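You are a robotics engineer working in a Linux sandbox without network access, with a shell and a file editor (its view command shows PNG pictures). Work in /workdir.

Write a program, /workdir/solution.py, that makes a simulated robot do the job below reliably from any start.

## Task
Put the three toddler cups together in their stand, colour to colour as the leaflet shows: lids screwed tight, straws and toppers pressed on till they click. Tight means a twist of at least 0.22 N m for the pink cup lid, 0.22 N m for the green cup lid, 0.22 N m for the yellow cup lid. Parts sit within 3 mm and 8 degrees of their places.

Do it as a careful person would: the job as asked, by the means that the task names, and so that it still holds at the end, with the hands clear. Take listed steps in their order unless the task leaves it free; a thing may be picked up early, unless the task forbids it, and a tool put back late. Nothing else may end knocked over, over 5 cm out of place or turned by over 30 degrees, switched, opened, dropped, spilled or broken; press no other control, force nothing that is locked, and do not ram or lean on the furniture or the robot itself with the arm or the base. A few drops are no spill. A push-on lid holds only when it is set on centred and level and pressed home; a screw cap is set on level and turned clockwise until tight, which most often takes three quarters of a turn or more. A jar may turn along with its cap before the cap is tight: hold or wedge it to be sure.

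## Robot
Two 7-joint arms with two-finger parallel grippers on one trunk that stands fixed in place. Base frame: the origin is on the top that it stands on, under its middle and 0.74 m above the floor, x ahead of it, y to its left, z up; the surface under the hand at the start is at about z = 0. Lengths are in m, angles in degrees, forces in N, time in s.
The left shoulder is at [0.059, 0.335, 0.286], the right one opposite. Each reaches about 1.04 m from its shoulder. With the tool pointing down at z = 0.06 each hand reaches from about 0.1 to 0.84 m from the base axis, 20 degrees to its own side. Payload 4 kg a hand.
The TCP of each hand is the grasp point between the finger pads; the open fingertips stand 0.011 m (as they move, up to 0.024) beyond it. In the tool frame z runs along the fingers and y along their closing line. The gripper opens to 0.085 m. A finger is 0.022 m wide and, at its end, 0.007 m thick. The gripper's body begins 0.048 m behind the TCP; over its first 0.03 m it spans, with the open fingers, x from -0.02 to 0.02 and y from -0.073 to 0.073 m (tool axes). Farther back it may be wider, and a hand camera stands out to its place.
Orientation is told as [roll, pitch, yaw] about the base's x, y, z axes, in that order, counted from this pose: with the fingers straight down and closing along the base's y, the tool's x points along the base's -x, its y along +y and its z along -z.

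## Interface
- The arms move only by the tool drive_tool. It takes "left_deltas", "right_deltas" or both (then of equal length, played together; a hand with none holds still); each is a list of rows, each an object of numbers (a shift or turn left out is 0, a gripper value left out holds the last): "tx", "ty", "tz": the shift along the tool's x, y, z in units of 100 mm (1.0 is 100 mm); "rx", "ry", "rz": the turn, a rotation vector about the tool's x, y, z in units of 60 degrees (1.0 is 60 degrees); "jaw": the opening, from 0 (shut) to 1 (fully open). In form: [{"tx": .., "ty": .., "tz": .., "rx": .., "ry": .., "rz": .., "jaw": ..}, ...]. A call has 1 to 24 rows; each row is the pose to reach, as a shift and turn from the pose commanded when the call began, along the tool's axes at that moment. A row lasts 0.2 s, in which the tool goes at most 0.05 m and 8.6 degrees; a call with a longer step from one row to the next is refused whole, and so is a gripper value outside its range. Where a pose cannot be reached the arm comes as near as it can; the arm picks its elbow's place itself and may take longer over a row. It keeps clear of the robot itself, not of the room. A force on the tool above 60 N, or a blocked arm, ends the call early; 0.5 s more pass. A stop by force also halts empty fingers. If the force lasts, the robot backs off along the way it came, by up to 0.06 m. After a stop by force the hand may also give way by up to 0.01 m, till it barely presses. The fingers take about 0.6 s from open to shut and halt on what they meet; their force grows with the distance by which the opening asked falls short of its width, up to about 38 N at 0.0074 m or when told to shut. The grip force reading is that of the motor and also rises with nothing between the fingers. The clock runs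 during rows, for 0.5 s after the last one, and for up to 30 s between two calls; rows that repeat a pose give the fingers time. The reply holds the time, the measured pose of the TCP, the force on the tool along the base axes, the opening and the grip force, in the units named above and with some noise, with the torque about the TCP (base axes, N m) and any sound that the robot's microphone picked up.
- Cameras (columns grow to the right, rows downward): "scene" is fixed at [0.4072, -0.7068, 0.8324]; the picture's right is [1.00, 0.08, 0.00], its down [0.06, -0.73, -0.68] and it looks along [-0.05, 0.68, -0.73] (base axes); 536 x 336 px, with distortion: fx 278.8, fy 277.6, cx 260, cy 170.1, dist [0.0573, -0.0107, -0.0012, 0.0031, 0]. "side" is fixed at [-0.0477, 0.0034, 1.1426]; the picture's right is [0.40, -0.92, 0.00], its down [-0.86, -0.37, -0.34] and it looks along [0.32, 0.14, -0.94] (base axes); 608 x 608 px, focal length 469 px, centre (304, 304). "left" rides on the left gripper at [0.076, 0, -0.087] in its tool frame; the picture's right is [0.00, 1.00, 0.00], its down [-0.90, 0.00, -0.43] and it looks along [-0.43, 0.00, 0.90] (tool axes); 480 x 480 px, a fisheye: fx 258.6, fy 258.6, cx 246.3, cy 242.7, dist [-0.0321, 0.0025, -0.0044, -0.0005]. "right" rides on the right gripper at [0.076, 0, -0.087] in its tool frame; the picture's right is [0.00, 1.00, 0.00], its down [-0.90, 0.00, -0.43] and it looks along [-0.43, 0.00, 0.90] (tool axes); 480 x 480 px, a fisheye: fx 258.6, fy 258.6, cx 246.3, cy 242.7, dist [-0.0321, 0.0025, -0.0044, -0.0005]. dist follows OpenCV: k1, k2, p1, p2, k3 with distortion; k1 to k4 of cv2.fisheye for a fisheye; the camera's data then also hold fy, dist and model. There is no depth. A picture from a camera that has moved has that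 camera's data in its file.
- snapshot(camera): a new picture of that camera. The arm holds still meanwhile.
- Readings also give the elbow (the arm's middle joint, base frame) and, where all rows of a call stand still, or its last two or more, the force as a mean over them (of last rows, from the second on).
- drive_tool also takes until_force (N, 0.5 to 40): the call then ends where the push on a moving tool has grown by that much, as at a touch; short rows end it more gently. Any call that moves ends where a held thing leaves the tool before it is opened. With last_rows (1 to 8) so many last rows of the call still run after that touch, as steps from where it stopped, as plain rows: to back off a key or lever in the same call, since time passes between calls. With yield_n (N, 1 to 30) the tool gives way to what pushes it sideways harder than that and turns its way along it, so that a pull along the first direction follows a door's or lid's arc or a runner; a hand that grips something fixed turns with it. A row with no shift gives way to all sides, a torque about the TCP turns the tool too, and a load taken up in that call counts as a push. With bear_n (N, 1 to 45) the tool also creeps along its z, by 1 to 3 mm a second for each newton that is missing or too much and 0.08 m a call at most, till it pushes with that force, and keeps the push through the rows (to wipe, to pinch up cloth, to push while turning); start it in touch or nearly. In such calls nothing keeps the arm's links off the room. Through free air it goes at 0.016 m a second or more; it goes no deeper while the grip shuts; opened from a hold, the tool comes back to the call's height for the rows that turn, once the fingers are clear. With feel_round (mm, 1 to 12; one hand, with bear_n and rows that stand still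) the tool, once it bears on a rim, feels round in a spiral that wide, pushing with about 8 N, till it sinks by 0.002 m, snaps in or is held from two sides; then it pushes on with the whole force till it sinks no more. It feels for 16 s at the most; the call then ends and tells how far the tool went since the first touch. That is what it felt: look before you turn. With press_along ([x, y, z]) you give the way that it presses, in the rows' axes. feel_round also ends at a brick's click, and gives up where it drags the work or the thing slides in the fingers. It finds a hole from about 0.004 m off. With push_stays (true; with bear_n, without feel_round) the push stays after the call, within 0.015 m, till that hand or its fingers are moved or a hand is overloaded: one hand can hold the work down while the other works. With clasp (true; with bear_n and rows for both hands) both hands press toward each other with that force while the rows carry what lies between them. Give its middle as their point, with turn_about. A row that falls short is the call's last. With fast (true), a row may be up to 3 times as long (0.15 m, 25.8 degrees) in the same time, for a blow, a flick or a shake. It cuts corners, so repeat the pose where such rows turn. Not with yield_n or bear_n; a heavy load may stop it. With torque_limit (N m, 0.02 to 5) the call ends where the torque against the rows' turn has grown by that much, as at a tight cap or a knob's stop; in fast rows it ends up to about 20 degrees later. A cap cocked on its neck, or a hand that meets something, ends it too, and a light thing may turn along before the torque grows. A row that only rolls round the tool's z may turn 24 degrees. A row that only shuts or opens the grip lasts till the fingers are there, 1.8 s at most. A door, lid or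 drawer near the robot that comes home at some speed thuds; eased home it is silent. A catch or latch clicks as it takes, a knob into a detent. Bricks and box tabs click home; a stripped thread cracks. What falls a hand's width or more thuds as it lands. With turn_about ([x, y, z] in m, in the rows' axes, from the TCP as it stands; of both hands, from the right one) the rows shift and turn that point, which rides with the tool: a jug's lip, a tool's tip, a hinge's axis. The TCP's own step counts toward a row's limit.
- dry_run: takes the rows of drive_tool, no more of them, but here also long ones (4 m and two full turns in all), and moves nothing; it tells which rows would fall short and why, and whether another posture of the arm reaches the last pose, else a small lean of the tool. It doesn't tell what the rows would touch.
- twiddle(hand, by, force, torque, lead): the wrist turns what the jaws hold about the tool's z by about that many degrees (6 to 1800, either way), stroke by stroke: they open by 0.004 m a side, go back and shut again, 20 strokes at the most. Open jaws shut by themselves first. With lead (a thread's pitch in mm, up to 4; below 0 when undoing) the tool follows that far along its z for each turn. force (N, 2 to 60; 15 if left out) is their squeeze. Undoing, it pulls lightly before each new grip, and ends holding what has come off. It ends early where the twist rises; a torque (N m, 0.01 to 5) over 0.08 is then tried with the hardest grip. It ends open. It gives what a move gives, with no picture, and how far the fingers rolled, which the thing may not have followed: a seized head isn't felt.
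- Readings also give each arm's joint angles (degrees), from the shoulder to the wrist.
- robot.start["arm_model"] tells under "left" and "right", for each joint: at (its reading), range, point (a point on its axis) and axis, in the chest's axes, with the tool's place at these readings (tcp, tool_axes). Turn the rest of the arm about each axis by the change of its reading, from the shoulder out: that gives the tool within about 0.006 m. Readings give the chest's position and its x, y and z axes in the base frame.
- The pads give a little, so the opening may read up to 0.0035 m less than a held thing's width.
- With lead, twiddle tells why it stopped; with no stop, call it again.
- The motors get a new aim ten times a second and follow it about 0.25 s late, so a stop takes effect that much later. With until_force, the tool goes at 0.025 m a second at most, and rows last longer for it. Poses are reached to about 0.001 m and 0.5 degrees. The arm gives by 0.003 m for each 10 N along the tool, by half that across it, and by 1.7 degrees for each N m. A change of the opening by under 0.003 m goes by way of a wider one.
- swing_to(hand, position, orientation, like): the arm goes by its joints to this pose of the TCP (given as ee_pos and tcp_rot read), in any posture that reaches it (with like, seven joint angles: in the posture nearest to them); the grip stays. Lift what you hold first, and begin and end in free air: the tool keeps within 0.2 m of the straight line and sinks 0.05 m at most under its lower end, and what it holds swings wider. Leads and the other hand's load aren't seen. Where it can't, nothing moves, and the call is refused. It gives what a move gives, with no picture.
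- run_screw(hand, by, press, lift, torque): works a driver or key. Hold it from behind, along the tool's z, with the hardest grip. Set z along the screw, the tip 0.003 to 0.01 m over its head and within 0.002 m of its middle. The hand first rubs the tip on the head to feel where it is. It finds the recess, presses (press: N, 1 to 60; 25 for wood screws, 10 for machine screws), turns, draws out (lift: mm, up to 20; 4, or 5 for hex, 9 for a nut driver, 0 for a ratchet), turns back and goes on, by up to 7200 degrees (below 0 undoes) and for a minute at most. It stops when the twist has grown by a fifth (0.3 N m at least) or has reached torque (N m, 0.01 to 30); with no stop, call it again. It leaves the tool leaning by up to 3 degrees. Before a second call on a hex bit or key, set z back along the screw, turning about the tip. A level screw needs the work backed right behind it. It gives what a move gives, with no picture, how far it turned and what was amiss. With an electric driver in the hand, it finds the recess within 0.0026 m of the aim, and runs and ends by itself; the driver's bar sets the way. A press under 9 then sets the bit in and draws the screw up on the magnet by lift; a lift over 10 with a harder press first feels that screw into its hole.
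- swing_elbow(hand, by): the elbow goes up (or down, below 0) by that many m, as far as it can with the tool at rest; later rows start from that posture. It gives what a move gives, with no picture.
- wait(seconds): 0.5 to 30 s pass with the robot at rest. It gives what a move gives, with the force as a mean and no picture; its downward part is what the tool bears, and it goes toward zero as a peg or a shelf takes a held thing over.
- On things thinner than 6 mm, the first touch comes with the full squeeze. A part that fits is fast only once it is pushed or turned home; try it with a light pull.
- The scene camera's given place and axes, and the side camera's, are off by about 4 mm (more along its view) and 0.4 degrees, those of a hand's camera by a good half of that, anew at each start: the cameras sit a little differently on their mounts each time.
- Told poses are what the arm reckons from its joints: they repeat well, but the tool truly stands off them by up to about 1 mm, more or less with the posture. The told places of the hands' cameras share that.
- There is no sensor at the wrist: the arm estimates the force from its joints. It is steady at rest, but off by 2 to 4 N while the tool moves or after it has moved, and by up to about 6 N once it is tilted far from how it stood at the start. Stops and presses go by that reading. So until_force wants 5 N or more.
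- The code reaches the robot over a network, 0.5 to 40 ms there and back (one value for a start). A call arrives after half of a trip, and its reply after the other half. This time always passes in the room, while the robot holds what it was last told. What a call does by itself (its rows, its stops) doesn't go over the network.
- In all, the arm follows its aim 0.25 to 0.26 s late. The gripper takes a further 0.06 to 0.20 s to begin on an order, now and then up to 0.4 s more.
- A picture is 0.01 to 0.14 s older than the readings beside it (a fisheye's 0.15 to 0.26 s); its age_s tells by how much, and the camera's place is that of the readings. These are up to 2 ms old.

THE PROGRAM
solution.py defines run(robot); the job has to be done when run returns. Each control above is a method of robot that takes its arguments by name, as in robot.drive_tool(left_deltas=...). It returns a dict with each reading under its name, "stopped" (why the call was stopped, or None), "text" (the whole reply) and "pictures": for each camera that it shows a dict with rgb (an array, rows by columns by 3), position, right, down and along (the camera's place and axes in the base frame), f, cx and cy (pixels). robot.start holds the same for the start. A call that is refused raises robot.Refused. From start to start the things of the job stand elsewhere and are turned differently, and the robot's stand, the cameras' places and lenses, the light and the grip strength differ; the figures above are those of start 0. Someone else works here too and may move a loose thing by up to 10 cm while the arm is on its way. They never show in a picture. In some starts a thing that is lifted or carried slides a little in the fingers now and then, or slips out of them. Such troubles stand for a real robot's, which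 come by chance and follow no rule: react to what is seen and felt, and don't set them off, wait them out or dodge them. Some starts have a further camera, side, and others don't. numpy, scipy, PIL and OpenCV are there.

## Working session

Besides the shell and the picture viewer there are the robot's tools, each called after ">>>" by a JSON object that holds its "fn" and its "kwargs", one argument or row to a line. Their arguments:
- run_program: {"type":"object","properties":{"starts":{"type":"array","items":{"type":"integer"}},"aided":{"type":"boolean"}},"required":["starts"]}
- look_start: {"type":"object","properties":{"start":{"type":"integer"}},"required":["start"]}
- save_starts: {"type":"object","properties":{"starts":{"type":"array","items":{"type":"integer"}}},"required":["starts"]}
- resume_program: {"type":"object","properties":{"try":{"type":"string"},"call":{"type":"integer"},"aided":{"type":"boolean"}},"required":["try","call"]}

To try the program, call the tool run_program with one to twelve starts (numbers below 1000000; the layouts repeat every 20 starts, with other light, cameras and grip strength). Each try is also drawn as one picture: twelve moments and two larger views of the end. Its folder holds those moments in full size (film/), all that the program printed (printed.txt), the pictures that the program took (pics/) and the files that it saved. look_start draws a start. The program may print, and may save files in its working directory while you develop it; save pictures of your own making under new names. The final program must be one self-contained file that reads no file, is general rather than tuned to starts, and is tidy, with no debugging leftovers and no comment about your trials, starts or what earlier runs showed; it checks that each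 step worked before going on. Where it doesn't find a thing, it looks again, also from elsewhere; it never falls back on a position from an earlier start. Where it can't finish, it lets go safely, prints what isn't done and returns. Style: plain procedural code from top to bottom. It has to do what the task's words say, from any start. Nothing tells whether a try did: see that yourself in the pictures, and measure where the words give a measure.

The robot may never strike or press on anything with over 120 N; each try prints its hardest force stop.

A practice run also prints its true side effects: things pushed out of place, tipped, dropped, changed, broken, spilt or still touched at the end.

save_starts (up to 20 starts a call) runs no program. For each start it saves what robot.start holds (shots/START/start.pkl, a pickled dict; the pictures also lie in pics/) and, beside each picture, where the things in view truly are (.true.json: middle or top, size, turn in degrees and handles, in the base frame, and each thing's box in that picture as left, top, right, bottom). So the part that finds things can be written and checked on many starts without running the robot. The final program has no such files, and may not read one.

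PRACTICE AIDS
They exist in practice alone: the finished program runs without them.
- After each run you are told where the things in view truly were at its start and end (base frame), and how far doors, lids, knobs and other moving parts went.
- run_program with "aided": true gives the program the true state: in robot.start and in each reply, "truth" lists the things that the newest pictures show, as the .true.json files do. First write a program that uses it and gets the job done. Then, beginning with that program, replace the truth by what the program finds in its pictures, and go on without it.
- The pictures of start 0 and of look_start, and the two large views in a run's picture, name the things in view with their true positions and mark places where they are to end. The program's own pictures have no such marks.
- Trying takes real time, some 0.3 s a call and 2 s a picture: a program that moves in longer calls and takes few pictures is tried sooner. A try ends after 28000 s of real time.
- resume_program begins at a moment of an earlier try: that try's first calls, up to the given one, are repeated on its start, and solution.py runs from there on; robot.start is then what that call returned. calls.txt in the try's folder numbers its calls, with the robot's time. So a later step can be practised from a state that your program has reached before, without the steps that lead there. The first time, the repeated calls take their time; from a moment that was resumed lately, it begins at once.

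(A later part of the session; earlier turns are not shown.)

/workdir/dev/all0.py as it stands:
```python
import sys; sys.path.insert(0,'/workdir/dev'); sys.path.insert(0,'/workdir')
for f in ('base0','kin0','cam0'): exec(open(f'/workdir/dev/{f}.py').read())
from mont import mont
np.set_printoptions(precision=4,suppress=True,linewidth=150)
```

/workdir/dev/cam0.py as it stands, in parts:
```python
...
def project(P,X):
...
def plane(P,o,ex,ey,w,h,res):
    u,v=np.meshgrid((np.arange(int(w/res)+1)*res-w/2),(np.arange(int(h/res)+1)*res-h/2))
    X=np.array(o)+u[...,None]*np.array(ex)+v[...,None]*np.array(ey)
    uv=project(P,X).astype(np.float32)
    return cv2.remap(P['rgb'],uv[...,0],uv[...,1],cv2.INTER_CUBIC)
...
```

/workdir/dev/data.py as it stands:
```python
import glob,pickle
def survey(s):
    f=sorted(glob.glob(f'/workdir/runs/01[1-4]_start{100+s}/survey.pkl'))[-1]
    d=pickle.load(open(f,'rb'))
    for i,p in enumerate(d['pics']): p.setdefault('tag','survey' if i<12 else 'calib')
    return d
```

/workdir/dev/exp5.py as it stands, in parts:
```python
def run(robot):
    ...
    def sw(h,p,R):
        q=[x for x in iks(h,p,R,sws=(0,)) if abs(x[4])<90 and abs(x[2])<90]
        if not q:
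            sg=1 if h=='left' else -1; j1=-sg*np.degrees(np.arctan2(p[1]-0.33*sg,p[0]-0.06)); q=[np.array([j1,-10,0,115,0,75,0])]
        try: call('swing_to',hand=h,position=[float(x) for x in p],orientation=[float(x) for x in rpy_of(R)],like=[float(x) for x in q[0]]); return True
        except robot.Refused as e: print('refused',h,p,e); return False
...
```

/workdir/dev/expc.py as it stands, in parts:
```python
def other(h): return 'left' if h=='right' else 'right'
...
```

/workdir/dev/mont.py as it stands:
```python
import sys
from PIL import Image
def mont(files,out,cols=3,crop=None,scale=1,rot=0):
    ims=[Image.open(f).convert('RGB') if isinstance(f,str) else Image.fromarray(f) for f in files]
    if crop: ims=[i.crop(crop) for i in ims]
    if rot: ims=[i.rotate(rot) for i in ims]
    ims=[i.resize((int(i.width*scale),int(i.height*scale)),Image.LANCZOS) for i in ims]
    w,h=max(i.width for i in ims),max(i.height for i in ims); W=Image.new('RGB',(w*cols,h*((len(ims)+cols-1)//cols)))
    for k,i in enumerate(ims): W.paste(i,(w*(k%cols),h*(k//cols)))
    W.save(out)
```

View /workdir/v/a.png

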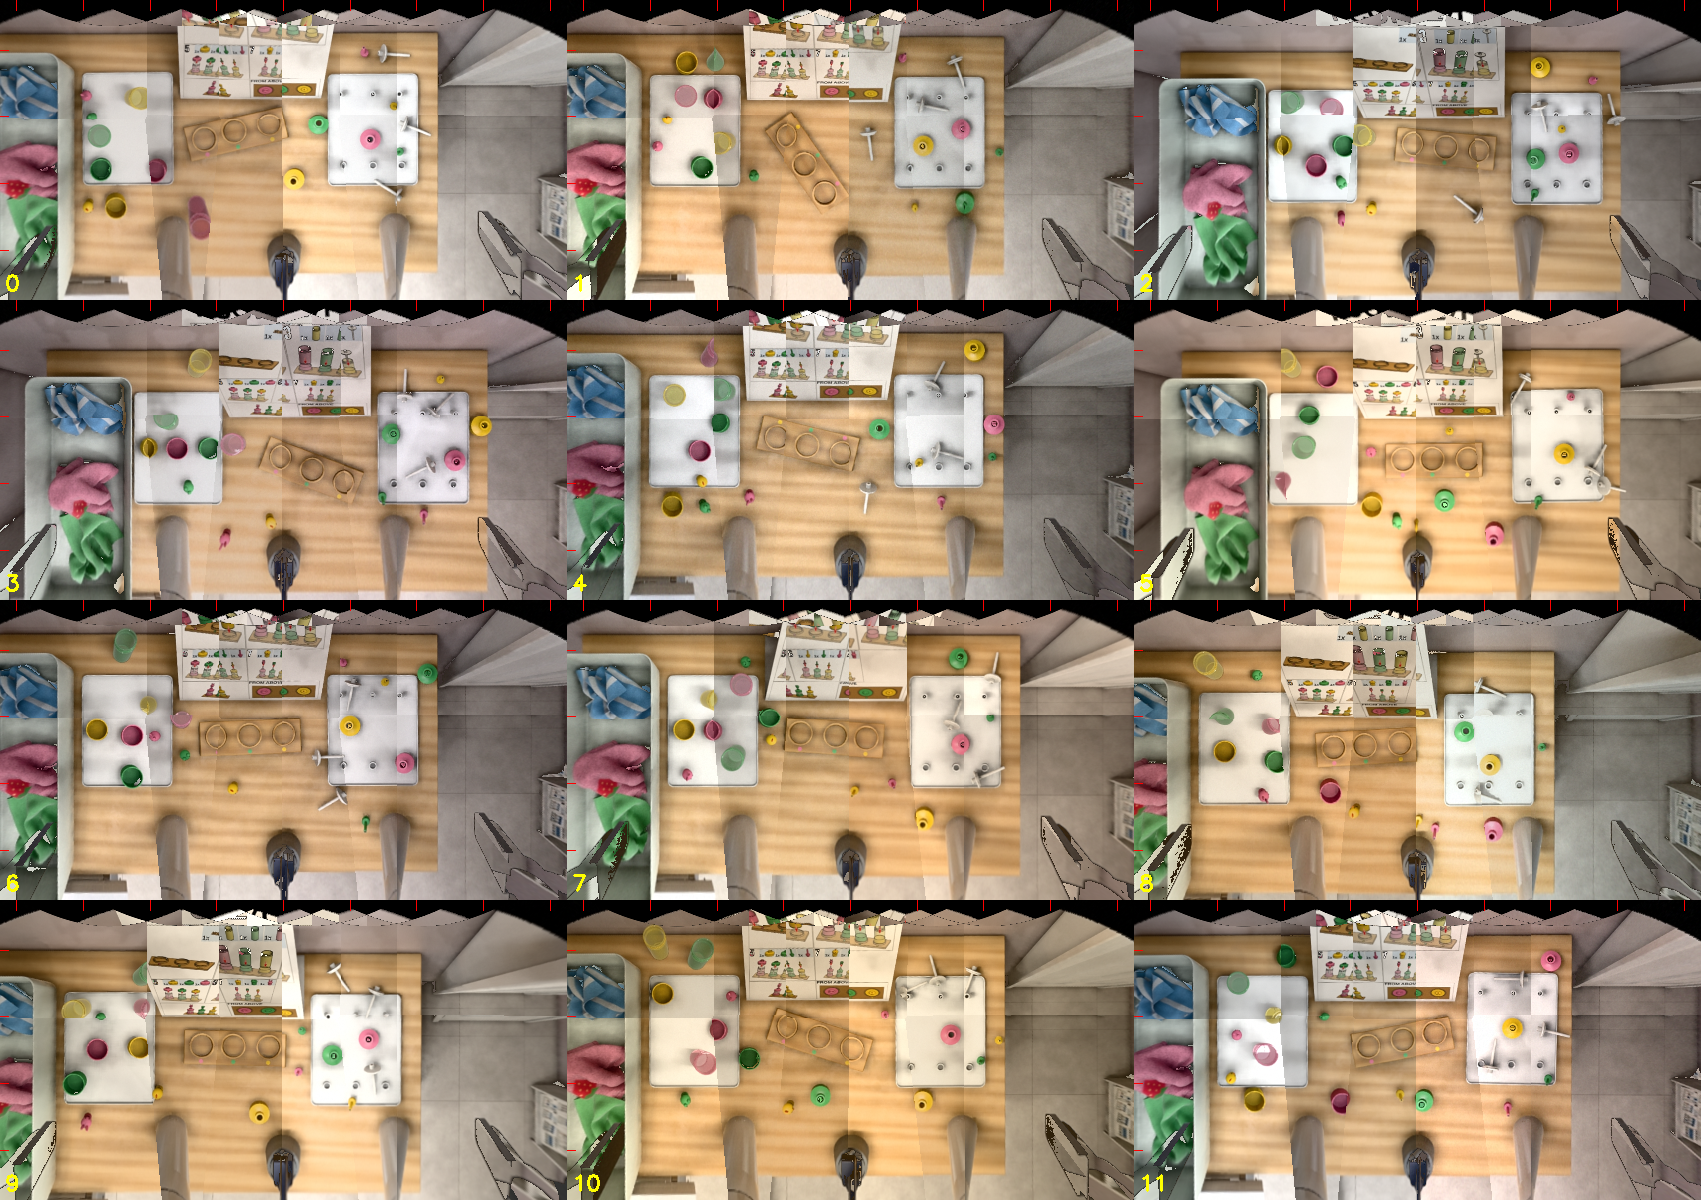

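```bash
cd /workdir; cat > dev/t1.py <<'EOF'
exec(open('dev/all0.py').read())
from data import survey
def samp(P,X):
    uv=project(P,X).astype(np.float32); return cv2.remap(P['rgb'],uv[...,0],uv[...,1],cv2.INTER_LINEAR).astype(float)
def G(xs,ys,z=0.): return np.stack(np.broadcast_arrays(np.array(xs)[:,None],np.array(ys)[None,:],z),-1)
def wood(im): return (im[...,0]-im[...,2])/(im[...,0]+5)
def edge(prof,coord,sign,lo,hi):
    g=np.gradient(prof)*sign; g[(coord<lo)|(coord>hi)]=-9; return coord[np.argmax(g)]
for s in range(20):
    d=survey(s); P=d['pics']
    ys=np.arange(-0.75,0.8,0.001); xs=np.arange(0,0.75,0.001)
    yr=edge(np.median(wood(samp(P[6],G(np.arange(.3,.55,.005),ys))),0),ys,1,-.7,-.38)
    xb=edge(np.median(wood(samp(P[6],G(xs,np.arange(yr+.02,yr+.25,.005)))),1),xs,-1,.55,.72)
    def near(y,c): return min(c,key=lambda p:abs(p['position'][1]-y))
    F=[P[i] for i in (0,1,2,6,7,8)]
    o=[]
    # leaflet bottom
    Q=near(yr+.56,F); o.append(edge(np.median(wood(samp(Q,G(xs,np.arange(yr+.4,yr+.7,.005)))),1),xs,-1,xb-.24,xb-.12)-xb)
    xl=xb+o[0]
    o.append(edge(np.median(wood(samp(near(yr+.36,F),G(np.arange(xl+.003,xl+.02,.002),ys,.004))),0),ys,-1,yr+.335,yr+.42)-yr)
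    o.append(edge(np.median(wood(samp(near(yr+.76,F),G(np.arange(xl+.003,xl+.02,.002),ys,.004))),0),ys,1,yr+.70,yr+.79)-yr)
    # rack
    Q=near(yr+.2,F); pr=np.median(wood(samp(Q,G(np.arange(xb-.4,xb-.15,.005),ys,.006))),0); o+=[edge(pr,ys,-1,yr+.02,yr+.1)-yr,edge(pr,ys,1,yr+.28,yr+.37)-yr]
    pr=np.median(wood(samp(Q,G(xs,np.arange(yr+.1,yr+.3,.005),.006))),1); o+=[edge(pr,xs,-1,xb-.5,xb-.4)-xb,edge(pr,xs,1,xb-.17,xb-.08)-xb]
    Q=near(yr+.93,F); pr=np.median(wood(samp(Q,G(np.arange(xb-.4,xb-.15,.005),ys,.006))),0); o+=[edge(pr,ys,-1,yr+.75,yr+.83)-yr,edge(pr,ys,1,yr+1.02,yr+1.09)-yr]
    pr=np.median(wood(samp(Q,G(xs,np.arange(yr+.82,yr+1.02,.005),.006))),1); o+=[edge(pr,xs,-1,xb-.5,xb-.4)-xb,edge(pr,xs,1,xb-.17,xb-.08)-xb]
    o.append(edge(np.median(wood(samp(Q,G(np.arange(xb-.6,xb-.48,.005),ys))),0),ys,-1,yr+1.0,yr+1.2)-yr)
    print(s,'yr %.3f xb %.3f'%(yr,xb),'leaf',np.round(o[:3],3),'rack',np.round(o[3:7],3),'tray',np.round(o[7:11],3),'basket %.3f'%o[11])
EOF
python dev/t1.py
```

```text
0 yr -0.463 xb 0.685 leaf [-0.188  0.341  0.776] rack [ 0.06   0.334 -0.489 -0.155] tray [ 0.789  1.066 -0.489 -0.151] basket 1.091
1 yr -0.460 xb 0.684 leaf [-0.19   0.338  0.775] rack [ 0.059  0.331 -0.496 -0.164] tray [ 0.789  1.062 -0.493 -0.158] basket 1.088
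2 yr -0.437 xb 0.597 leaf [-0.201  0.379  0.714] rack [ 0.021  0.322 -0.46  -0.082] tray [ 0.784  1.076 -0.452 -0.082] basket 1.075
3 yr -0.612 xb 0.602 leaf [-0.171  0.35   0.701] rack [ 0.058  0.333 -0.462 -0.125] tray [ 0.79   1.067 -0.465 -0.127] basket 1.185
4 yr -0.459 xb 0.683 leaf [-0.19   0.341  0.775] rack [ 0.057  0.335 -0.495 -0.156] tray [ 0.788  1.063 -0.496 -0.158] basket 1.018
5 yr -0.608 xb 0.678 leaf [-0.225  0.352  0.74 ] rack [ 0.054  0.329 -0.495 -0.08 ] tray [ 0.781  1.058 -0.438 -0.085] basket 1.120
6 yr -0.462 xb 0.650 leaf [-0.156  0.343  0.779] rack [ 0.061  0.331 -0.453 -0.124] tray [ 0.793  1.067 -0.458 -0.124] basket 1.091
7 yr -0.509 xb 0.678 leaf [-0.209  0.335  0.762] rack [ 0.058  0.332 -0.489 -0.154] tray [ 0.785  1.058 -0.485 -0.153] basket 1.083
8 yr -0.411 xb 0.598 leaf [-0.168  0.352  0.789] rack [ 0.061  0.337 -0.463 -0.126] tray [ 0.79   1.066 -0.46  -0.125] basket 1.192
9 yr -0.414 xb 0.594 leaf [-0.162  0.352  0.704] rack [ 0.063  0.334 -0.456 -0.125] tray [ 0.796  1.071 -0.455 -0.119] basket 1.197
10 yr -0.464 xb 0.683 leaf [-0.188  0.339  0.781] rack [ 0.06   0.332 -0.493 -0.161] tray [ 0.793  1.068 -0.493 -0.158] basket 1.093
11 yr -0.463 xb 0.685 leaf [-0.195  0.342  0.776] rack [ 0.044  0.317 -0.487 -0.153] tray [ 0.79   1.064 -0.494 -0.16 ] basket 1.196
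12 yr -0.610 xb 0.602 leaf [-0.169  0.348  0.72 ] rack [ 0.057  0.332 -0.463 -0.125] tray [ 0.788  1.061 -0.461 -0.127] basket 1.180
13 yr -0.612 xb 0.677 leaf [-0.226  0.352  0.726] rack [ 0.058  0.335 -0.423 -0.08 ] tray [ 0.79   1.065 -0.465 -0.082] basket 1.140
14 yr -0.409 xb 0.602 leaf [-0.174  0.352  0.787] rack [ 0.061  0.333 -0.456 -0.125] tray [ 0.788  1.063 -0.465 -0.13 ] basket 1.174
15 yr -0.609 xb 0.678 leaf [-0.239  0.346  0.725] rack [ 0.057  0.329 -0.468 -0.083] tray [ 0.786  1.06  -0.419 -0.083] basket 1.151
16 yr -0.459 xb 0.684 leaf [-0.191  0.342  0.773] rack [ 0.058  0.335 -0.492 -0.155] tray [ 0.785  1.061 -0.496 -0.159] basket 1.086
17 yr -0.462 xb 0.683 leaf [-0.196  0.341  0.775] rack [ 0.034  0.304 -0.459 -0.124] tray [ 0.791  1.062 -0.493 -0.163] basket 1.192
18 yr -0.457 xb 0.645 leaf [-0.154  0.34   0.776] rack [ 0.06   0.331 -0.456 -0.123] tray [ 0.789  1.063 -0.456 -0.121] basket 1.088
19 yr -0.611 xb 0.678 leaf [-0.226  0.346  0.747] rack [ 0.057  0.328 -0.457 -0.084] tray [ 0.79   1.066 -0.452 -0.081] basket 1.158
```

```bash
cd /workdir; cat > dev/t2.py <<'EOF'
exec(open('dev/all0.py').read())
from data import survey
import matplotlib
EOF
python -c "import matplotlib; print(matplotlib.__version__)"; cat > dev/t2.py <<'EOF'
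exec(open('dev/all0.py').read())
from data import survey
def samp(P,X):
    uv=project(P,X).astype(np.float32).reshape(1,-1,2); return cv2.remap(P['rgb'],uv[...,0],uv[...,1],cv2.INTER_LINEAR).astype(float)[0],uv[0]
tiles=[]
for s in range(20):
    d=survey(s)
    for hi,h in enumerate(('left','right')):
        pics=d['pics'][6*hi:6*hi+6]
        px=np.concatenate([cv2.GaussianBlur(p['rgb'],(0,0),0.8)[30:290:2,60:420:2].reshape(-1,3) for p in pics]).astype(float)+8
        u=np.log(px[:,0]/px[:,1]); v=np.log(px[:,1]/px[:,2])
        w=(v>0.25)&(v<0.7)&(u>0.1)&(u<0.45)&(px[:,0]>90)
        g=(np.abs(v)<0.13)&(np.abs(u)<0.13)&(px[:,1]>150)&(px.max(1)<255)
        print(s,h,'wood',np.round([np.median(u[w]),np.median(v[w]),np.median(px[w,0])-8],3),'white',np.round([np.median(u[g]),np.median(v[g]),np.median(px[g,0])-8],3),'per-pic R',[int(np.median(p['rgb'][...,0][(p['rgb'][...,0].astype(int)-p['rgb'][...,2])>60])) for p in pics]) if s<8 else 0
        if s%4==0 or s==7:
            T=np.zeros((300,300,3),np.uint8)
            a=np.clip((u*130+150).astype(int),0,299); b=np.clip((230-v*130).astype(int),0,299)
            T[b,a]=np.clip(px-8,0,255)
            for k in (-1,-.5,0,.5,1): 
                T[:,int(150+130*k)][::4]=90
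            for k in (-.5,0,.5,1,1.5): T[int(230-130*k)][::4]=90
            tiles.append(T)
mont(tiles,'v/a.png',cols=4,scale=1.3)
EOF
python dev/t2.py
```

```text
0 left wood [  0.221   0.317 186.   ] white [  0.023   0.024 205.   ] per-pic R [190, 189, 208, 192, 185, 207]
0 right wood [  0.195   0.301 221.   ] white [  0.009   0.01  207.   ] per-pic R [220, 217, 236, 241, 233, 228]
1 left wood [  0.242   0.372 205.   ] white [  0.052   0.068 219.   ] per-pic R [194, 209, 216, 217, 196, 228]
1 right wood [  0.195   0.335 181.   ] white [  0.      0.018 197.   ] per-pic R [175, 183, 200, 190, 192, 195]
2 left wood [  0.188   0.32  194.   ] white [ -0.016   0.021 200.   ] per-pic R [183, 197, 206, 221, 218, 220]
2 right wood [  0.211   0.33  169.   ] white [  0.005   0.    189.   ] per-pic R [193, 171, 174, 174, 179, 179]
3 left wood [  0.22    0.318 176.   ] white [  0.013   0.009 204.   ] per-pic R [171, 193, 204, 209, 215, 214]
3 right wood [  0.237   0.306 180.   ] white [  0.031  -0.015 206.   ] per-pic R [192, 194, 192, 188, 192, 200]
4 left wood [  0.201   0.312 197.   ] white [  0.      0.005 212.   ] per-pic R [195, 204, 198, 206, 202, 192]
4 right wood [  0.201   0.322 197.   ] white [  0.      0.008 222.   ] per-pic R [186, 182, 220, 213, 214, 193]
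5 left wood [  0.236   0.369 233.   ] white [  0.037   0.092 217.   ] per-pic R [202, 218, 251, 249, 228, 209]
5 right wood [  0.244   0.399 217.   ] white [  0.05    0.084 227.   ] per-pic R [218, 212, 222, 224, 222, 215]
6 left wood [  0.225   0.338 185.   ] white [  0.026   0.024 201.   ] per-pic R [180, 187, 178, 194, 194, 206]
6 right wood [  0.229   0.321 177.   ] white [  0.025   0.    205.   ] per-pic R [174, 169, 184, 195, 198, 177]
7 left wood [  0.21    0.357 193.   ] white [  0.016   0.049 206.   ] per-pic R [201, 189, 196, 197, 204, 220]
7 right wood [  0.257   0.405 203.   ] white [  0.062   0.086 219.   ] per-pic R [220, 206, 210, 202, 217, 194]Traceback (most recent call last):
  File "<string>", line 1, in <module>
    import matplotlib; print(matplotlib.__version__)
    ^^^^^^^^^^^^^^^^^
ModuleNotFoundError: No module named 'matplotlib'
```

View /workdir/v/a.png

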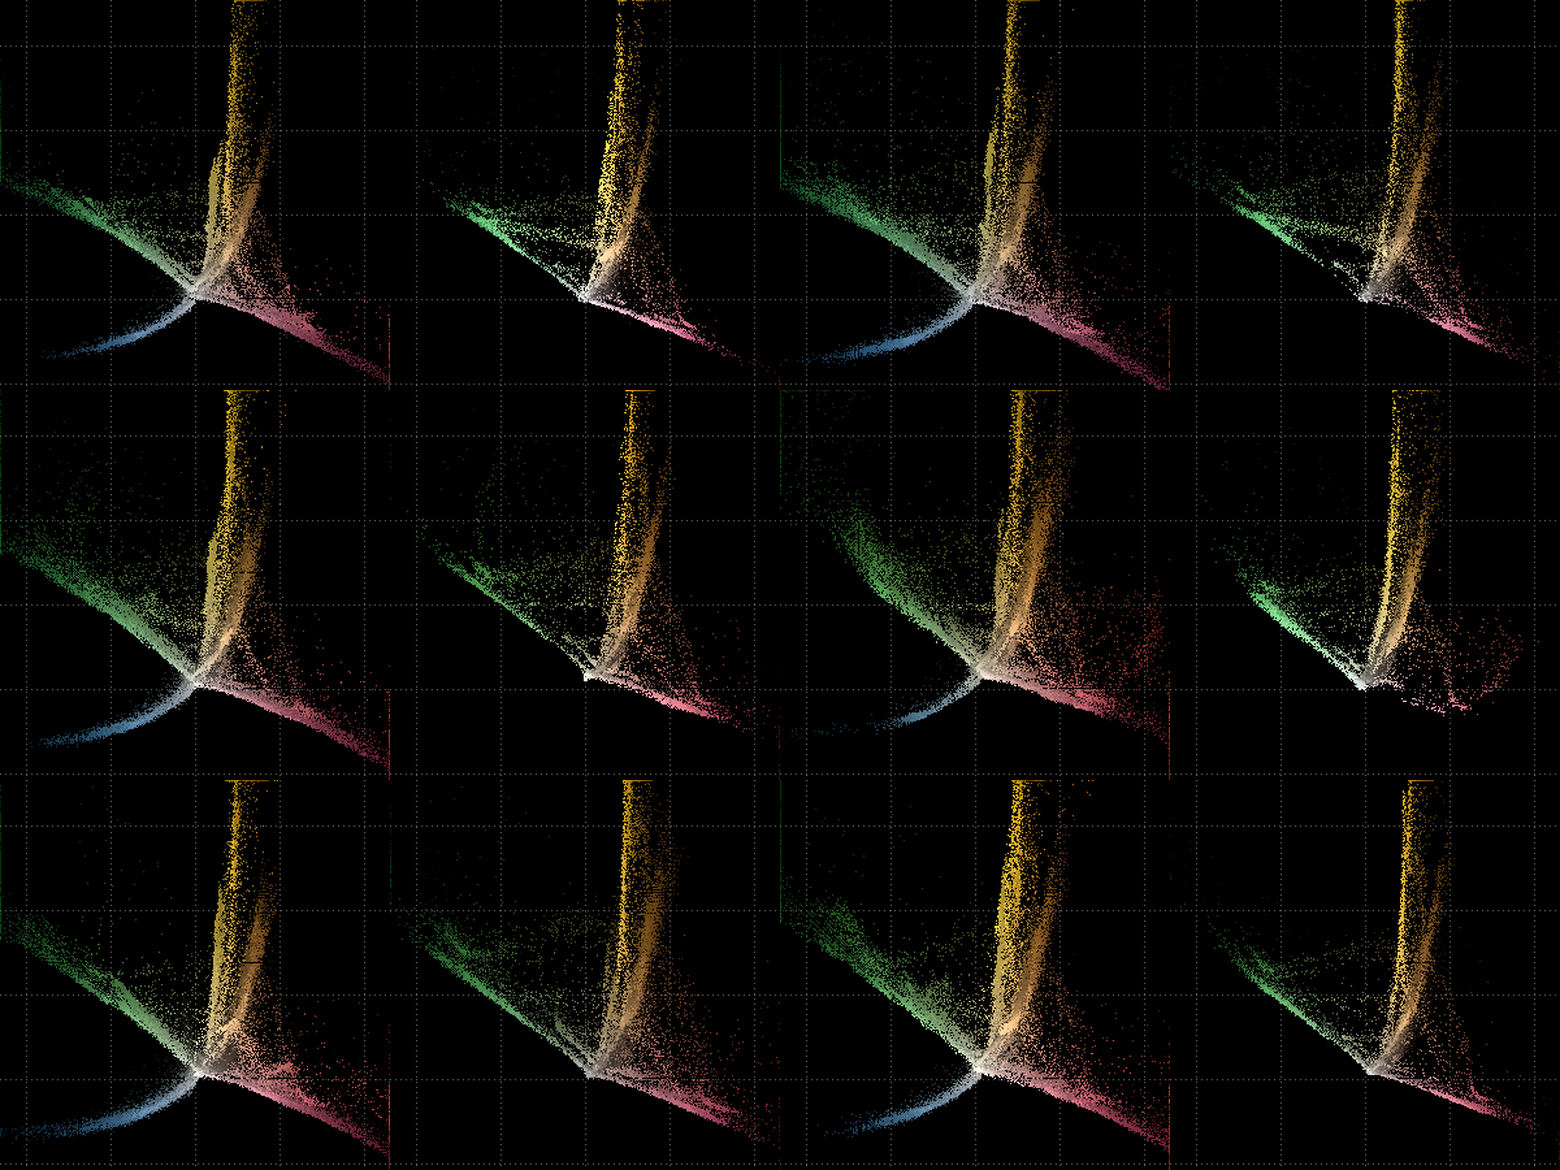

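```bash
cd /workdir; cat > dev/t3.py <<'EOF'
exec(open('dev/all0.py').read())
from data import survey
def crop(P,c,size=0.13,n=170):
    c=np.array(c); d=c-P['position']; d/=np.linalg.norm(d); ex=np.cross(d,[1,0,0.]); ex/=np.linalg.norm(ex); ey=np.cross(d,ex)
    return cv2.resize(plane(P,c,ex,ey,size,size,size/n),(n,n))
T=[]
for s in (5,8,9,10,11,12,16,17):
    d=survey(s); seals=[t for t in d['truth'] if 'seal' in t['name']]
    for t in seals:
        ps=sorted([p for p in d['pics'][6:12]],key=lambda p:np.linalg.norm(np.array(p['position'])-t['centre']))[:2]
        qs=sorted([p for p in d['pics'][6:]],key=lambda p:np.linalg.norm(np.array(p['position'])-t['centre']))[:1]
        T+=[crop(p,t['centre']) for p in ps+qs]
mont(T,'v/a.png',cols=9)
print(seals)
EOF
python dev/t3.py
```

```text
[{'name': 'straw seal', 'centre': [0.514, -0.259, 0.019], 'size': [0.048, 0.048, 0.098], 'yaw': 115.0, 'tilt': 82, 'foot_top_z': [-0.012, 0.05]}, {'name': 'straw seal', 'centre': [0.206, -0.392, 0.02], 'size': [0.048, 0.048, 0.098], 'yaw': 123.0, 'tilt': 78, 'foot_top_z': [-0.018, 0.058]}, {'name': 'straw seal', 'centre': [0.231, -0.175, 0.022], 'size': [0.048, 0.048, 0.098], 'yaw': -121.0, 'tilt': 80, 'foot_top_z': [-0.01, 0.054]}]
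```

View /workdir/v/a.png

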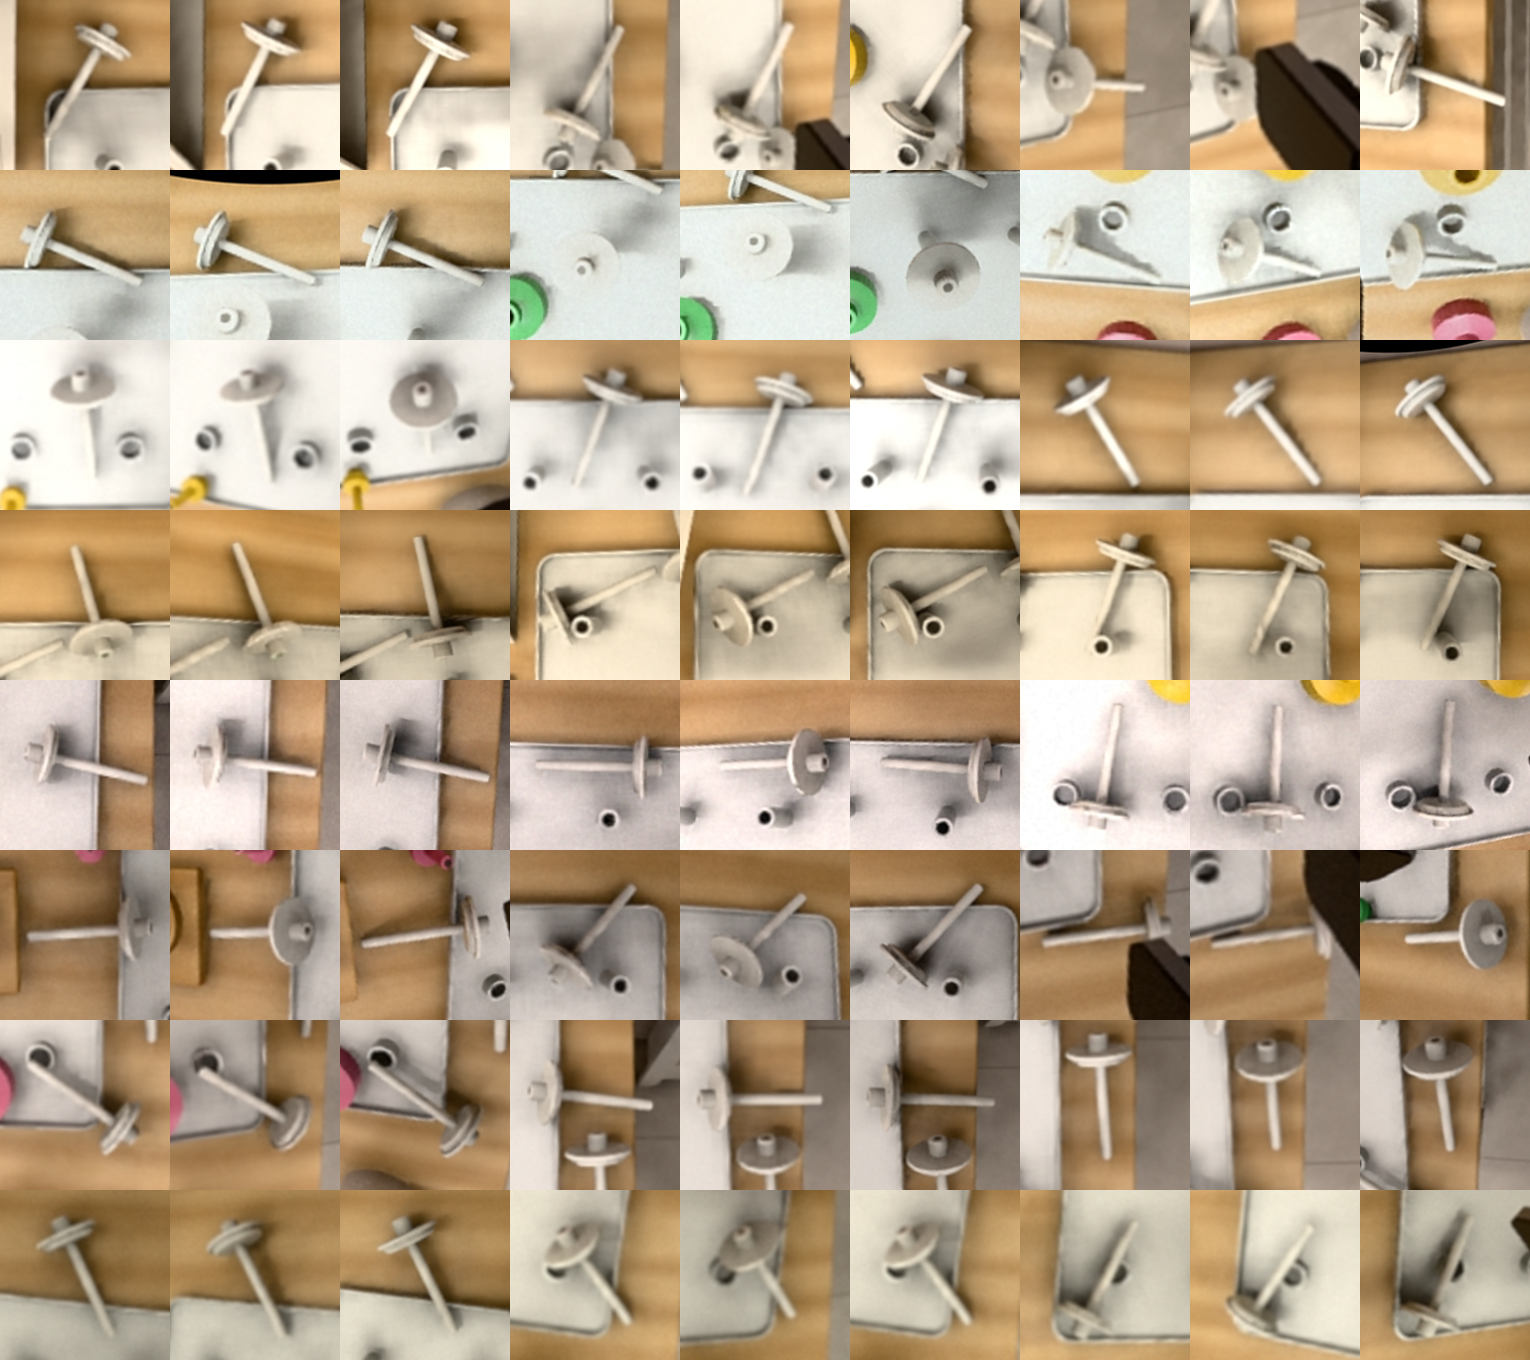

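```bash
mkdir -p /workdir/src; cd /workdir; cat > src/a_head.py <<'EOF'
"""Puts three toddler cups together in their stand, colour to colour.

The hand cameras survey the table; every part is then measured from close by, carried along a
checked path, measured again in the fingers, set in place under force control and looked at.
Lengths are in m, forces in N, angles in degrees unless a name says otherwise.
"""
import cv2
import numpy as np
from scipy import ndimage
from scipy.optimize import least_squares
from scipy.spatial.transform import Rotation

HANDS = ("left", "right")
COLOURS = ("pink", "green", "yellow")
STEPS = ("boot", "cup", "seal", "lid", "straw", "topper")
UP = np.array([0.0, 0.0, 1.0])

# Each part is round: its profile runs (height, radius) from the middle of its foot, round the
# outside and into its mouth.
PROFILES = {
    "boot": [(0, 0), (0, .029), (.034, .029), (.034, .026), (.004, .026)],
    "cup": [(0, 0), (0, .022), (.077, .025), (.095, .025), (.095, .023), (.077, .023)],
    "seal": [(0, 0), (0, .004), (.080, .004), (.080, .021), (.085, .021), (.085, .0242),
             (.0875, .0242), (.0875, .007), (.0985, .007), (.0985, 0)],
    "lid": [(0, 0), (0, .029), (.020, .029), (.028, .012), (.037, .012), (.037, .008),
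            (.028, .008)],
    "straw": [(0, 0), (0, .0072), (.009, .0072), (.009, .0115), (.018, .0115), (.018, .004),
              (.052, .004), (.052, 0)],
    "topper": [(0, 0), (0, .0115), (.015, .0115), (.017, .0107), (.021, .0131), (.026, .014),
               (.031, .0131), (.036, .0098), (.039, .0052), (.040, 0)],
}

# The stand: three rings in a row, and a coloured dot beside each.
PITCH, DOT_TO_RING, DOT_RADIUS, PLATE_TOP, RING_TOP = .1, .046, .006, .014, .026

world = {}
rng = np.random.default_rng(1)


# ---------------------------------------------------------------- geometry

def unit(v):
    v = np.asarray(v, float)
    return v / (np.linalg.norm(v, axis=-1, keepdims=True) + 1e-12)


def norm(v):
    return np.linalg.norm(v, axis=-1)


def heading(degrees):
    a = np.radians(degrees)
    return np.stack([np.cos(a), np.sin(a), np.zeros_like(a)], -1)


def bearing(v):
    return np.degrees(np.arctan2(v[..., 1], v[..., 0]))


def turn(axis, degrees):
    return Rotation.from_rotvec(np.radians(degrees)[..., None] * axis).as_matrix()


def angle_between(a, b):
    return np.degrees(np.arccos(np.clip(np.sum(a * b, -1), -1, 1)))


def across(axis):
    """Two unit vectors square to an axis and to each other."""
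    first = unit(np.cross(axis, UP if abs(axis[2]) < .9 else [1, 0, 0]))
    return first, np.cross(axis, first)


def level_grid(xs, ys, z):
    return np.stack(np.broadcast_arrays(xs[:, None], ys[None, :], z), -1)


def at_height(point, z):
    return np.array([point[0], point[1], z])


EOF
cat > src/b_pictures.py <<'EOF'
# ---------------------------------------------------------------- pictures

def ramp(value, low, high):
    return np.clip((value - low) / (high - low), 0, 1)


def white_balance(rgb):
    """Gains that make the pale surfaces of a picture neutral."""
    px = rgb[::3, ::3].reshape(-1, 3).astype(np.float32)
    top, low = px.max(1), px.min(1)
    pale = px[(low > 120) & (top < 250) & (top - low < .2 * top)]
    if len(pale) < 200:
        return np.ones(3, np.float32)
    return np.median(pale[:, 1:2] / pale, 0)


def make_view(picture, hand):
    """A hand-camera picture with its pose, colour masks and edge directions."""
    rgb = picture["rgb"] * world["gains"][hand]
    soft = cv2.GaussianBlur(rgb, (0, 0), .7)
    r, g, b = np.moveaxis(soft, -1, 0) / (soft.max(-1) + 25)
    masks = {"pink": ramp(np.minimum(r - g, r - g - 1.6 * (g - b)), .03, .11),
             "green": ramp(np.minimum(g - r, 1.5 * (g - b)), .04, .12),
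             "yellow": ramp(g - b - 1.75 * (r - g), -.01, .08) * ramp(r - g, -.03, 0)
             * ramp(g - b, .12, .2)}
    wood = ramp(r - g, .05, .09) * ramp(g - b, .07, .12) * (1 - masks["yellow"]) * (1 - masks["pink"])

    dark = (soft.max(-1) < 62) & (np.ptp(soft, axis=-1) < 28)
    labels, _ = ndimage.label(cv2.morphologyEx(dark.astype(np.uint8), cv2.MORPH_OPEN, np.ones((3, 3))))
    rim = np.unique(np.r_[labels[0], labels[-1], labels[:, 0], labels[:, -1]])
    hidden = np.isin(labels, rim[rim > 0]).astype(np.uint8)
    hidden = cv2.morphologyEx(hidden, cv2.MORPH_CLOSE, np.ones((9, 9)))
    clear = 1 - cv2.dilate(hidden, np.ones((5, 5))).astype(np.float32)

    log = np.log(soft + 30)
    gx, gy = cv2.Sobel(log, -1, 1, 0) / 8, cv2.Sobel(log, -1, 0, 1) / 8
    strength = (gx * gx + gy * gy).sum(-1) + .016 ** 2
    edges = np.dstack([(gx * gx - gy * gy).sum(-1), 2 * (gx * gy).sum(-1)]) / strength[..., None]

    u, _, v = np.linalg.svd(np.array([picture["right"], picture["down"], picture["along"]]))
    view = {"hand": hand, "rgb": rgb, "log": log, "masks": masks, "wood": wood, "clear": clear,
            "edges": edges * clear[..., None], "told": (np.array(picture["position"]), u @ v),
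            "focal": np.array([picture["f"], picture["fy"]]), "dist": picture["dist"],
            "centre": np.array([picture["cx"], picture["cy"]])}
    remount(view, world["mount"][hand])
    return view


def remount(view, error):
    """Corrects the told camera pose by its mounting error (shift, turn; camera axes)."""
    position, axes = view["told"]
    view["eye"] = position + error[:3] @ axes
    view["axes"] = Rotation.from_rotvec(error[3:]).as_matrix() @ axes


def project(view, points):
    c = ((points - view["eye"]) @ view["axes"].T).astype(np.float32)
    radius = np.hypot(c[..., 0], c[..., 1]) + 1e-9
    theta = np.arctan2(radius, c[..., 2])
    t2, k = theta * theta, view["dist"]
    scale = theta * (1 + t2 * (k[0] + t2 * (k[1] + t2 * (k[2] + t2 * k[3])))) / radius
    scale = np.where(theta > 1.2, 1e5, scale)
    return c[..., :2] * scale[..., None] * view["focal"] + view["centre"]


def sample(image, pixels):
    flat = pixels.reshape(-1, 2).astype(np.float32)
    padded = np.resize(flat, (-(-len(flat) // 512), 512, 2))
    values = cv2.remap(image, padded, None, cv2.INTER_LINEAR)
    return values.reshape(-1, *image.shape[2:])[:len(flat)].reshape(*pixels.shape[:-1], *image.shape[2:])


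def merged(views, image_of, points):
    """What the views show at these points, as a mean that favours cameras straight above."""
    total, weight = 0, 1e-3
    for view in views:
        pixels = project(view, points)
        w = sample(view["clear"], pixels) * unit(view["eye"] - points)[..., 2] ** 6
        total, weight = total + w * sample(image_of(view), pixels), weight + w
    return total / weight


def peaks(score, size, count):
    """Indices of the highest local maxima."""
    found = np.argwhere(score == ndimage.maximum_filter(score, size))
    return found[np.argsort(-score[tuple(found.T)])[:count]]


EOF
cat > src/c_stand.py <<'EOF'
# ---------------------------------------------------------------- the stand

def dot_places(stand):
    """The three dots of a stand (x and y of the middle ring, heading from pink to yellow)."""
    along = heading(stand[2])
    middle = at_height(stand, PLATE_TOP) - DOT_TO_RING * np.cross(UP, along)
    return middle + np.outer([-PITCH, 0, PITCH], along)


def ring_place(colour, z):
    stand = world["stand"]
    return at_height(stand, z) + (COLOURS.index(colour) - 1) * PITCH * heading(stand[2])


def find_stand(views):
    """The stand's pose from its row of dots, or None."""
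    cell = .002
    grid = level_grid(np.arange(0, .62, cell), np.arange(-.45, .5, cell), PLATE_TOP)
    spots = []
    for colour in COLOURS:
        seen = merged(views, lambda view: view["masks"][colour], grid).astype(np.float32)
        spot = cv2.blur(seen, (3, 3)) - 2 * cv2.blur(seen, (11, 11)) + .5 * cv2.blur(seen, (5, 5))
        spots.append(spot)
    wide = [ndimage.maximum_filter(spot, 5) for spot in spots]
    angles = np.arange(0, 360.)
    best, stand = .15, None
    for i, j in peaks(spots[1], 7, 12):
        steps = heading(angles)[:, 1::-1] * PITCH / cell
        ends = np.array([sample(wide[0], [j, i] - steps), sample(wide[2], [j, i] + steps)])
        score = np.minimum(ends.min(0), spots[1][i, j]) + .2 * ends.sum(0)
        if score.max() > best:
            best, angle = score.max(), angles[score.argmax()]
            stand = np.r_[(grid[i, j] + DOT_TO_RING * heading(angle + 90))[:2], angle]
    return stand


def find_dot(view, colour, place):
    """The pixel of a dot that lies near this place, or None if it isn't seen whole."""
    steps = np.arange(-.009, .0091, .0005)
    patch = level_grid(steps, steps, 0)
    radius = norm(patch)
    if unit(view["eye"] - place)[2] < .6:
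        return None
    start = place
    for _ in range(4):
        weight = sample(view["masks"][colour], project(view, place + patch)) * (radius < .009)
        if weight.sum() < 60:
            return None
        place = place + np.tensordot(weight, patch, 2) / weight.sum()
    inner, outer = radius < .6 * DOT_RADIUS, (radius > 1.3 * DOT_RADIUS) & (radius < .009)
    for _ in range(3):
        pixels = project(view, place + patch)
        rgb = sample(view["rgb"], pixels)
        ground = np.median(rgb[outer], 0)
        tint = np.median(rgb[inner], 0) - ground
        tint_only = tint - ground * (tint @ ground) / (ground @ ground)
        weight = ramp((rgb - ground) @ tint_only / (tint @ tint_only + 1e-6), .2, .8) * (radius < .009)
        place = place + np.tensordot(weight, patch, 2) / (weight.sum() + 1e-6)
    area = weight.sum() * .0005 ** 2 / (np.pi * DOT_RADIUS ** 2)
    whole = .8 < area < 1.25 and weight[outer].mean() < .15 and sample(view["clear"], pixels).min() > .5
    return project(view, place) if whole and norm(place - start) < .012 else None


def sight_dots(views, stand):
    sights = [(view, k, find_dot(view, COLOURS[k], place))
              for view in views for k, place in enumerate(dot_places(stand))]
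    return [sight for sight in sights if sight[2] is not None]


def calibrate(hand, views):
    """Finds a hand camera's mounting error from the dots, seen from several sides."""
    sights = sight_dots(views, world["stand"])
    spread = np.array([.002] * 3 + [.003] * 3)

    def misfit(x):
        for view in views:
            remount(view, x[:6] * spread)
        places = dot_places(world["stand"] + x[6:] * [.001, .001, 1])
        return np.concatenate([(project(view, places[k]) - pixel) / .3 for view, k, pixel in sights]
                              + [.5 * x[:6]])

    if len(sights) < 6:
        return False
    fit = least_squares(misfit, np.full(9, .1), diff_step=.05, loss="soft_l1")
    misfit(fit.x)
    world["mount"][hand] = fit.x[:6] * spread
    world["stand"] = world["stand"] + fit.x[6:] * [.001, .001, 1]
    world["debug"] = fit, sights
    return True


EOF
cat > dev/load.py <<'EOF'
import sys,glob,pickle,time; sys.path.insert(0,'/workdir/dev')
for f in sorted(glob.glob('/workdir/src/*.py')): exec(compile(open(f).read(),f,'exec'))
from mont import mont
from data import survey
np.set_printoptions(precision=4,suppress=True,linewidth=170)
def load_views(s):
    d=survey(s); world.clear(); world['mount']={h:np.zeros(6) for h in HANDS}
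    world['gains']={h:np.median([white_balance(p['rgb']) for p in d['pics'] if p['hand']==h and p['tag']=='survey'],0).astype(np.float32) for h in HANDS}
    V=[]
    for p in d['pics']:
        v=make_view(p,p['hand']); v['tag']=p['tag']; v['read']=p['read']; V.append(v)
    return d,V
def u8(x): return np.clip(x,0,255).astype(np.uint8)
EOF
cat > dev/t4.py <<'EOF'
exec(open('dev/load.py').read())
T=[]
for s in range(20):
    t0=time.time(); d,V=load_views(s); t1=time.time()
    st=find_stand(V[:12]); tr=[t for t in d['truth'] if 'stand' in t['name']][0]
    c=np.array(tr['centre'])+.006*heading(tr['yaw']+90)
    print(s,world['gains']['left'],world['gains']['right'],'err',None if st is None else np.round([(st[0]-c[0])*1e3,(st[1]-c[1])*1e3,(st[2]-tr['yaw']+180)%360-180],1),'t %.1f %.1f'%(t1-t0,time.time()-t1),end=' ')
    world['stand']=st
    if any(v['tag']=='calib' for v in V):
        ok=calibrate('right',[v for v in V if v['hand']=='right']); fit,si=world['debug']; st=world['stand']
        print('n',len(si),'rms px %.2f'%(np.sqrt(np.mean(fit.fun[:-6]**2))*.3),np.round(world['mount']['right']*1e3,1),np.round([(st[0]-c[0])*1e3,(st[1]-c[1])*1e3,(st[2]-tr['yaw']+180)%360-180],1),end='')
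    print()
    if s in (0,5,9,10,11,17):
        for v in (V[1],V[8]):
            m=v['masks']; o=v['rgb']*.35+ m['pink'][...,None]*[160,0,160]+m['green'][...,None]*[0,160,0]+m['yellow'][...,None]*[160,160,0]+(1-v['clear'])[...,None]*[0,0,120]
            T.append(u8(o))
mont(T,'v/a.png',cols=4,scale=.9)
EOF
python dev/t4.py
```

```text
0 [0.9732 1.     1.0334] [0.9728 1.     1.0259] err [ 0.1 -0.8 -1. ] t 1.5 1.0 n 18 rms px 0.35 [-2.2  5.2  1.6 -5.7 -0.5  2.8] [ 0.6  1.  -0.2]
1 [0.9438 1.     1.0781] [0.9834 1.     1.0323] err [ 1.7  0.2 -1. ] t 1.7 0.7 
2 [1.0135 1.     1.0256] [0.9852 1.     1.0108] err [-2.4 -2.8 -2. ] t 2.0 0.8 n 28 rms px 0.30 [-1.4  2.5 -1.9 -8.3 -1.  -0.1] [-0.4  1.2  0.2]
3 [0.9854 1.     1.0196] [0.9506 1.     0.9964] err [-1.3 -1.8 -2. ] t 1.9 0.7 n 19 rms px 0.38 [ 1.3  0.8  2.  -1.7  4.1  6.4] [ 0.  -0.3  0.5]
4 [0.9976 1.     1.0151] [0.9933 1.     1.014 ] err [ 0.2  3.8 -1. ] t 1.5 0.8 
5 [0.9607 1.     1.1071] [0.9413 1.     1.0979] err [-1.   7.6  2. ] t 1.8 0.8 n 22 rms px 0.46 [ 2.6  0.3  2.4 -2.8 -1.6  7.7] [-0.   1.8  0.4]
6 [0.969  1.     1.0333] [0.966  1.     1.0051] err [2.  1.4 0. ] t 1.6 0.8 
7 [0.9825 1.     1.0598] [0.9362 1.     1.0948] err [ 0.8 -1.6 -1. ] t 1.6 0.8 n 18 rms px 0.33 [ 1.5  0.3 -0.4 -2.2 -0.4  0.8] [-0.3  0.1  0.2]
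8 [0.9409 1.     1.112 ] [1.0071 1.     1.0451] err [-1.   0.3 -1. ] t 1.6 0.8 n 19 rms px 0.39 [-0.8 -2.2  0.9 -5.5 -2.1 -1.6] [0.4 0.4 0.4]
9 [0.9566 1.     1.0993] [0.946  1.     1.0726] err [-0.   3.5 -1. ] t 1.1 0.8 
10 [0.9368 1.     1.1389] [0.9378 1.     1.1414] err [-0.5  0.1 -2. ] t 1.9 0.9 n 18 rms px 0.39 [-5.3  4.1 -2.6 -8.9 -2.  -2.3] [-1.7 -0.   0. ]
11 [0.9976 1.     1.025 ] [0.9313 1.     1.0355] err [-1.6 -2.1  0. ] t 1.5 0.7 
12 [0.9639 1.     1.0593] [0.9396 1.     1.0548] err [ 1.  -1.6 -2. ] t 1.9 0.8 n 19 rms px 0.35 [-0.6  3.8  3.  -2.9 -0.3  3.4] [-1.6 -0.2  0.2]
13 [0.9769 1.     1.0337] [0.9499 1.     1.0489] err [-1.1  0.1  0. ] t 1.6 0.8 n 26 rms px 0.50 [ 0.4  1.4  3.1 -6.1 -1.4  5.8] [-0.6 -1.  -0.1]
14 [1.0144 1.     1.0268] [0.9527 1.     1.0569] err [-1.  -1.6 -2. ] t 1.4 0.7 
15 [1.     1.     1.0747] [0.9311 1.     1.088 ] err [ 2.  -1.4  0. ] t 1.6 0.8 
16 [0.941  1.     1.0891] [0.9471 1.     1.0596] err [-0.3  0.8 -1. ] t 1.4 0.8 
17 [0.9692 1.     1.0781] [0.9683 1.     1.1074] err [-3.1 -0.3 -2. ] t 1.3 0.7 
18 [0.9641 1.     1.0342] [0.957  1.     1.0096] err [-1.1 -0.3 -2. ] t 1.5 0.8 
19 [0.9317 1.     1.0837] [0.949  1.     1.0815] err [ 2. -2. -1.] t 1.6 0.7 n 22 rms px 0.27 [-0.4  2.  -2.5 -1.3  4.7  7.6] [-0.4  0.1 -0. ]
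```

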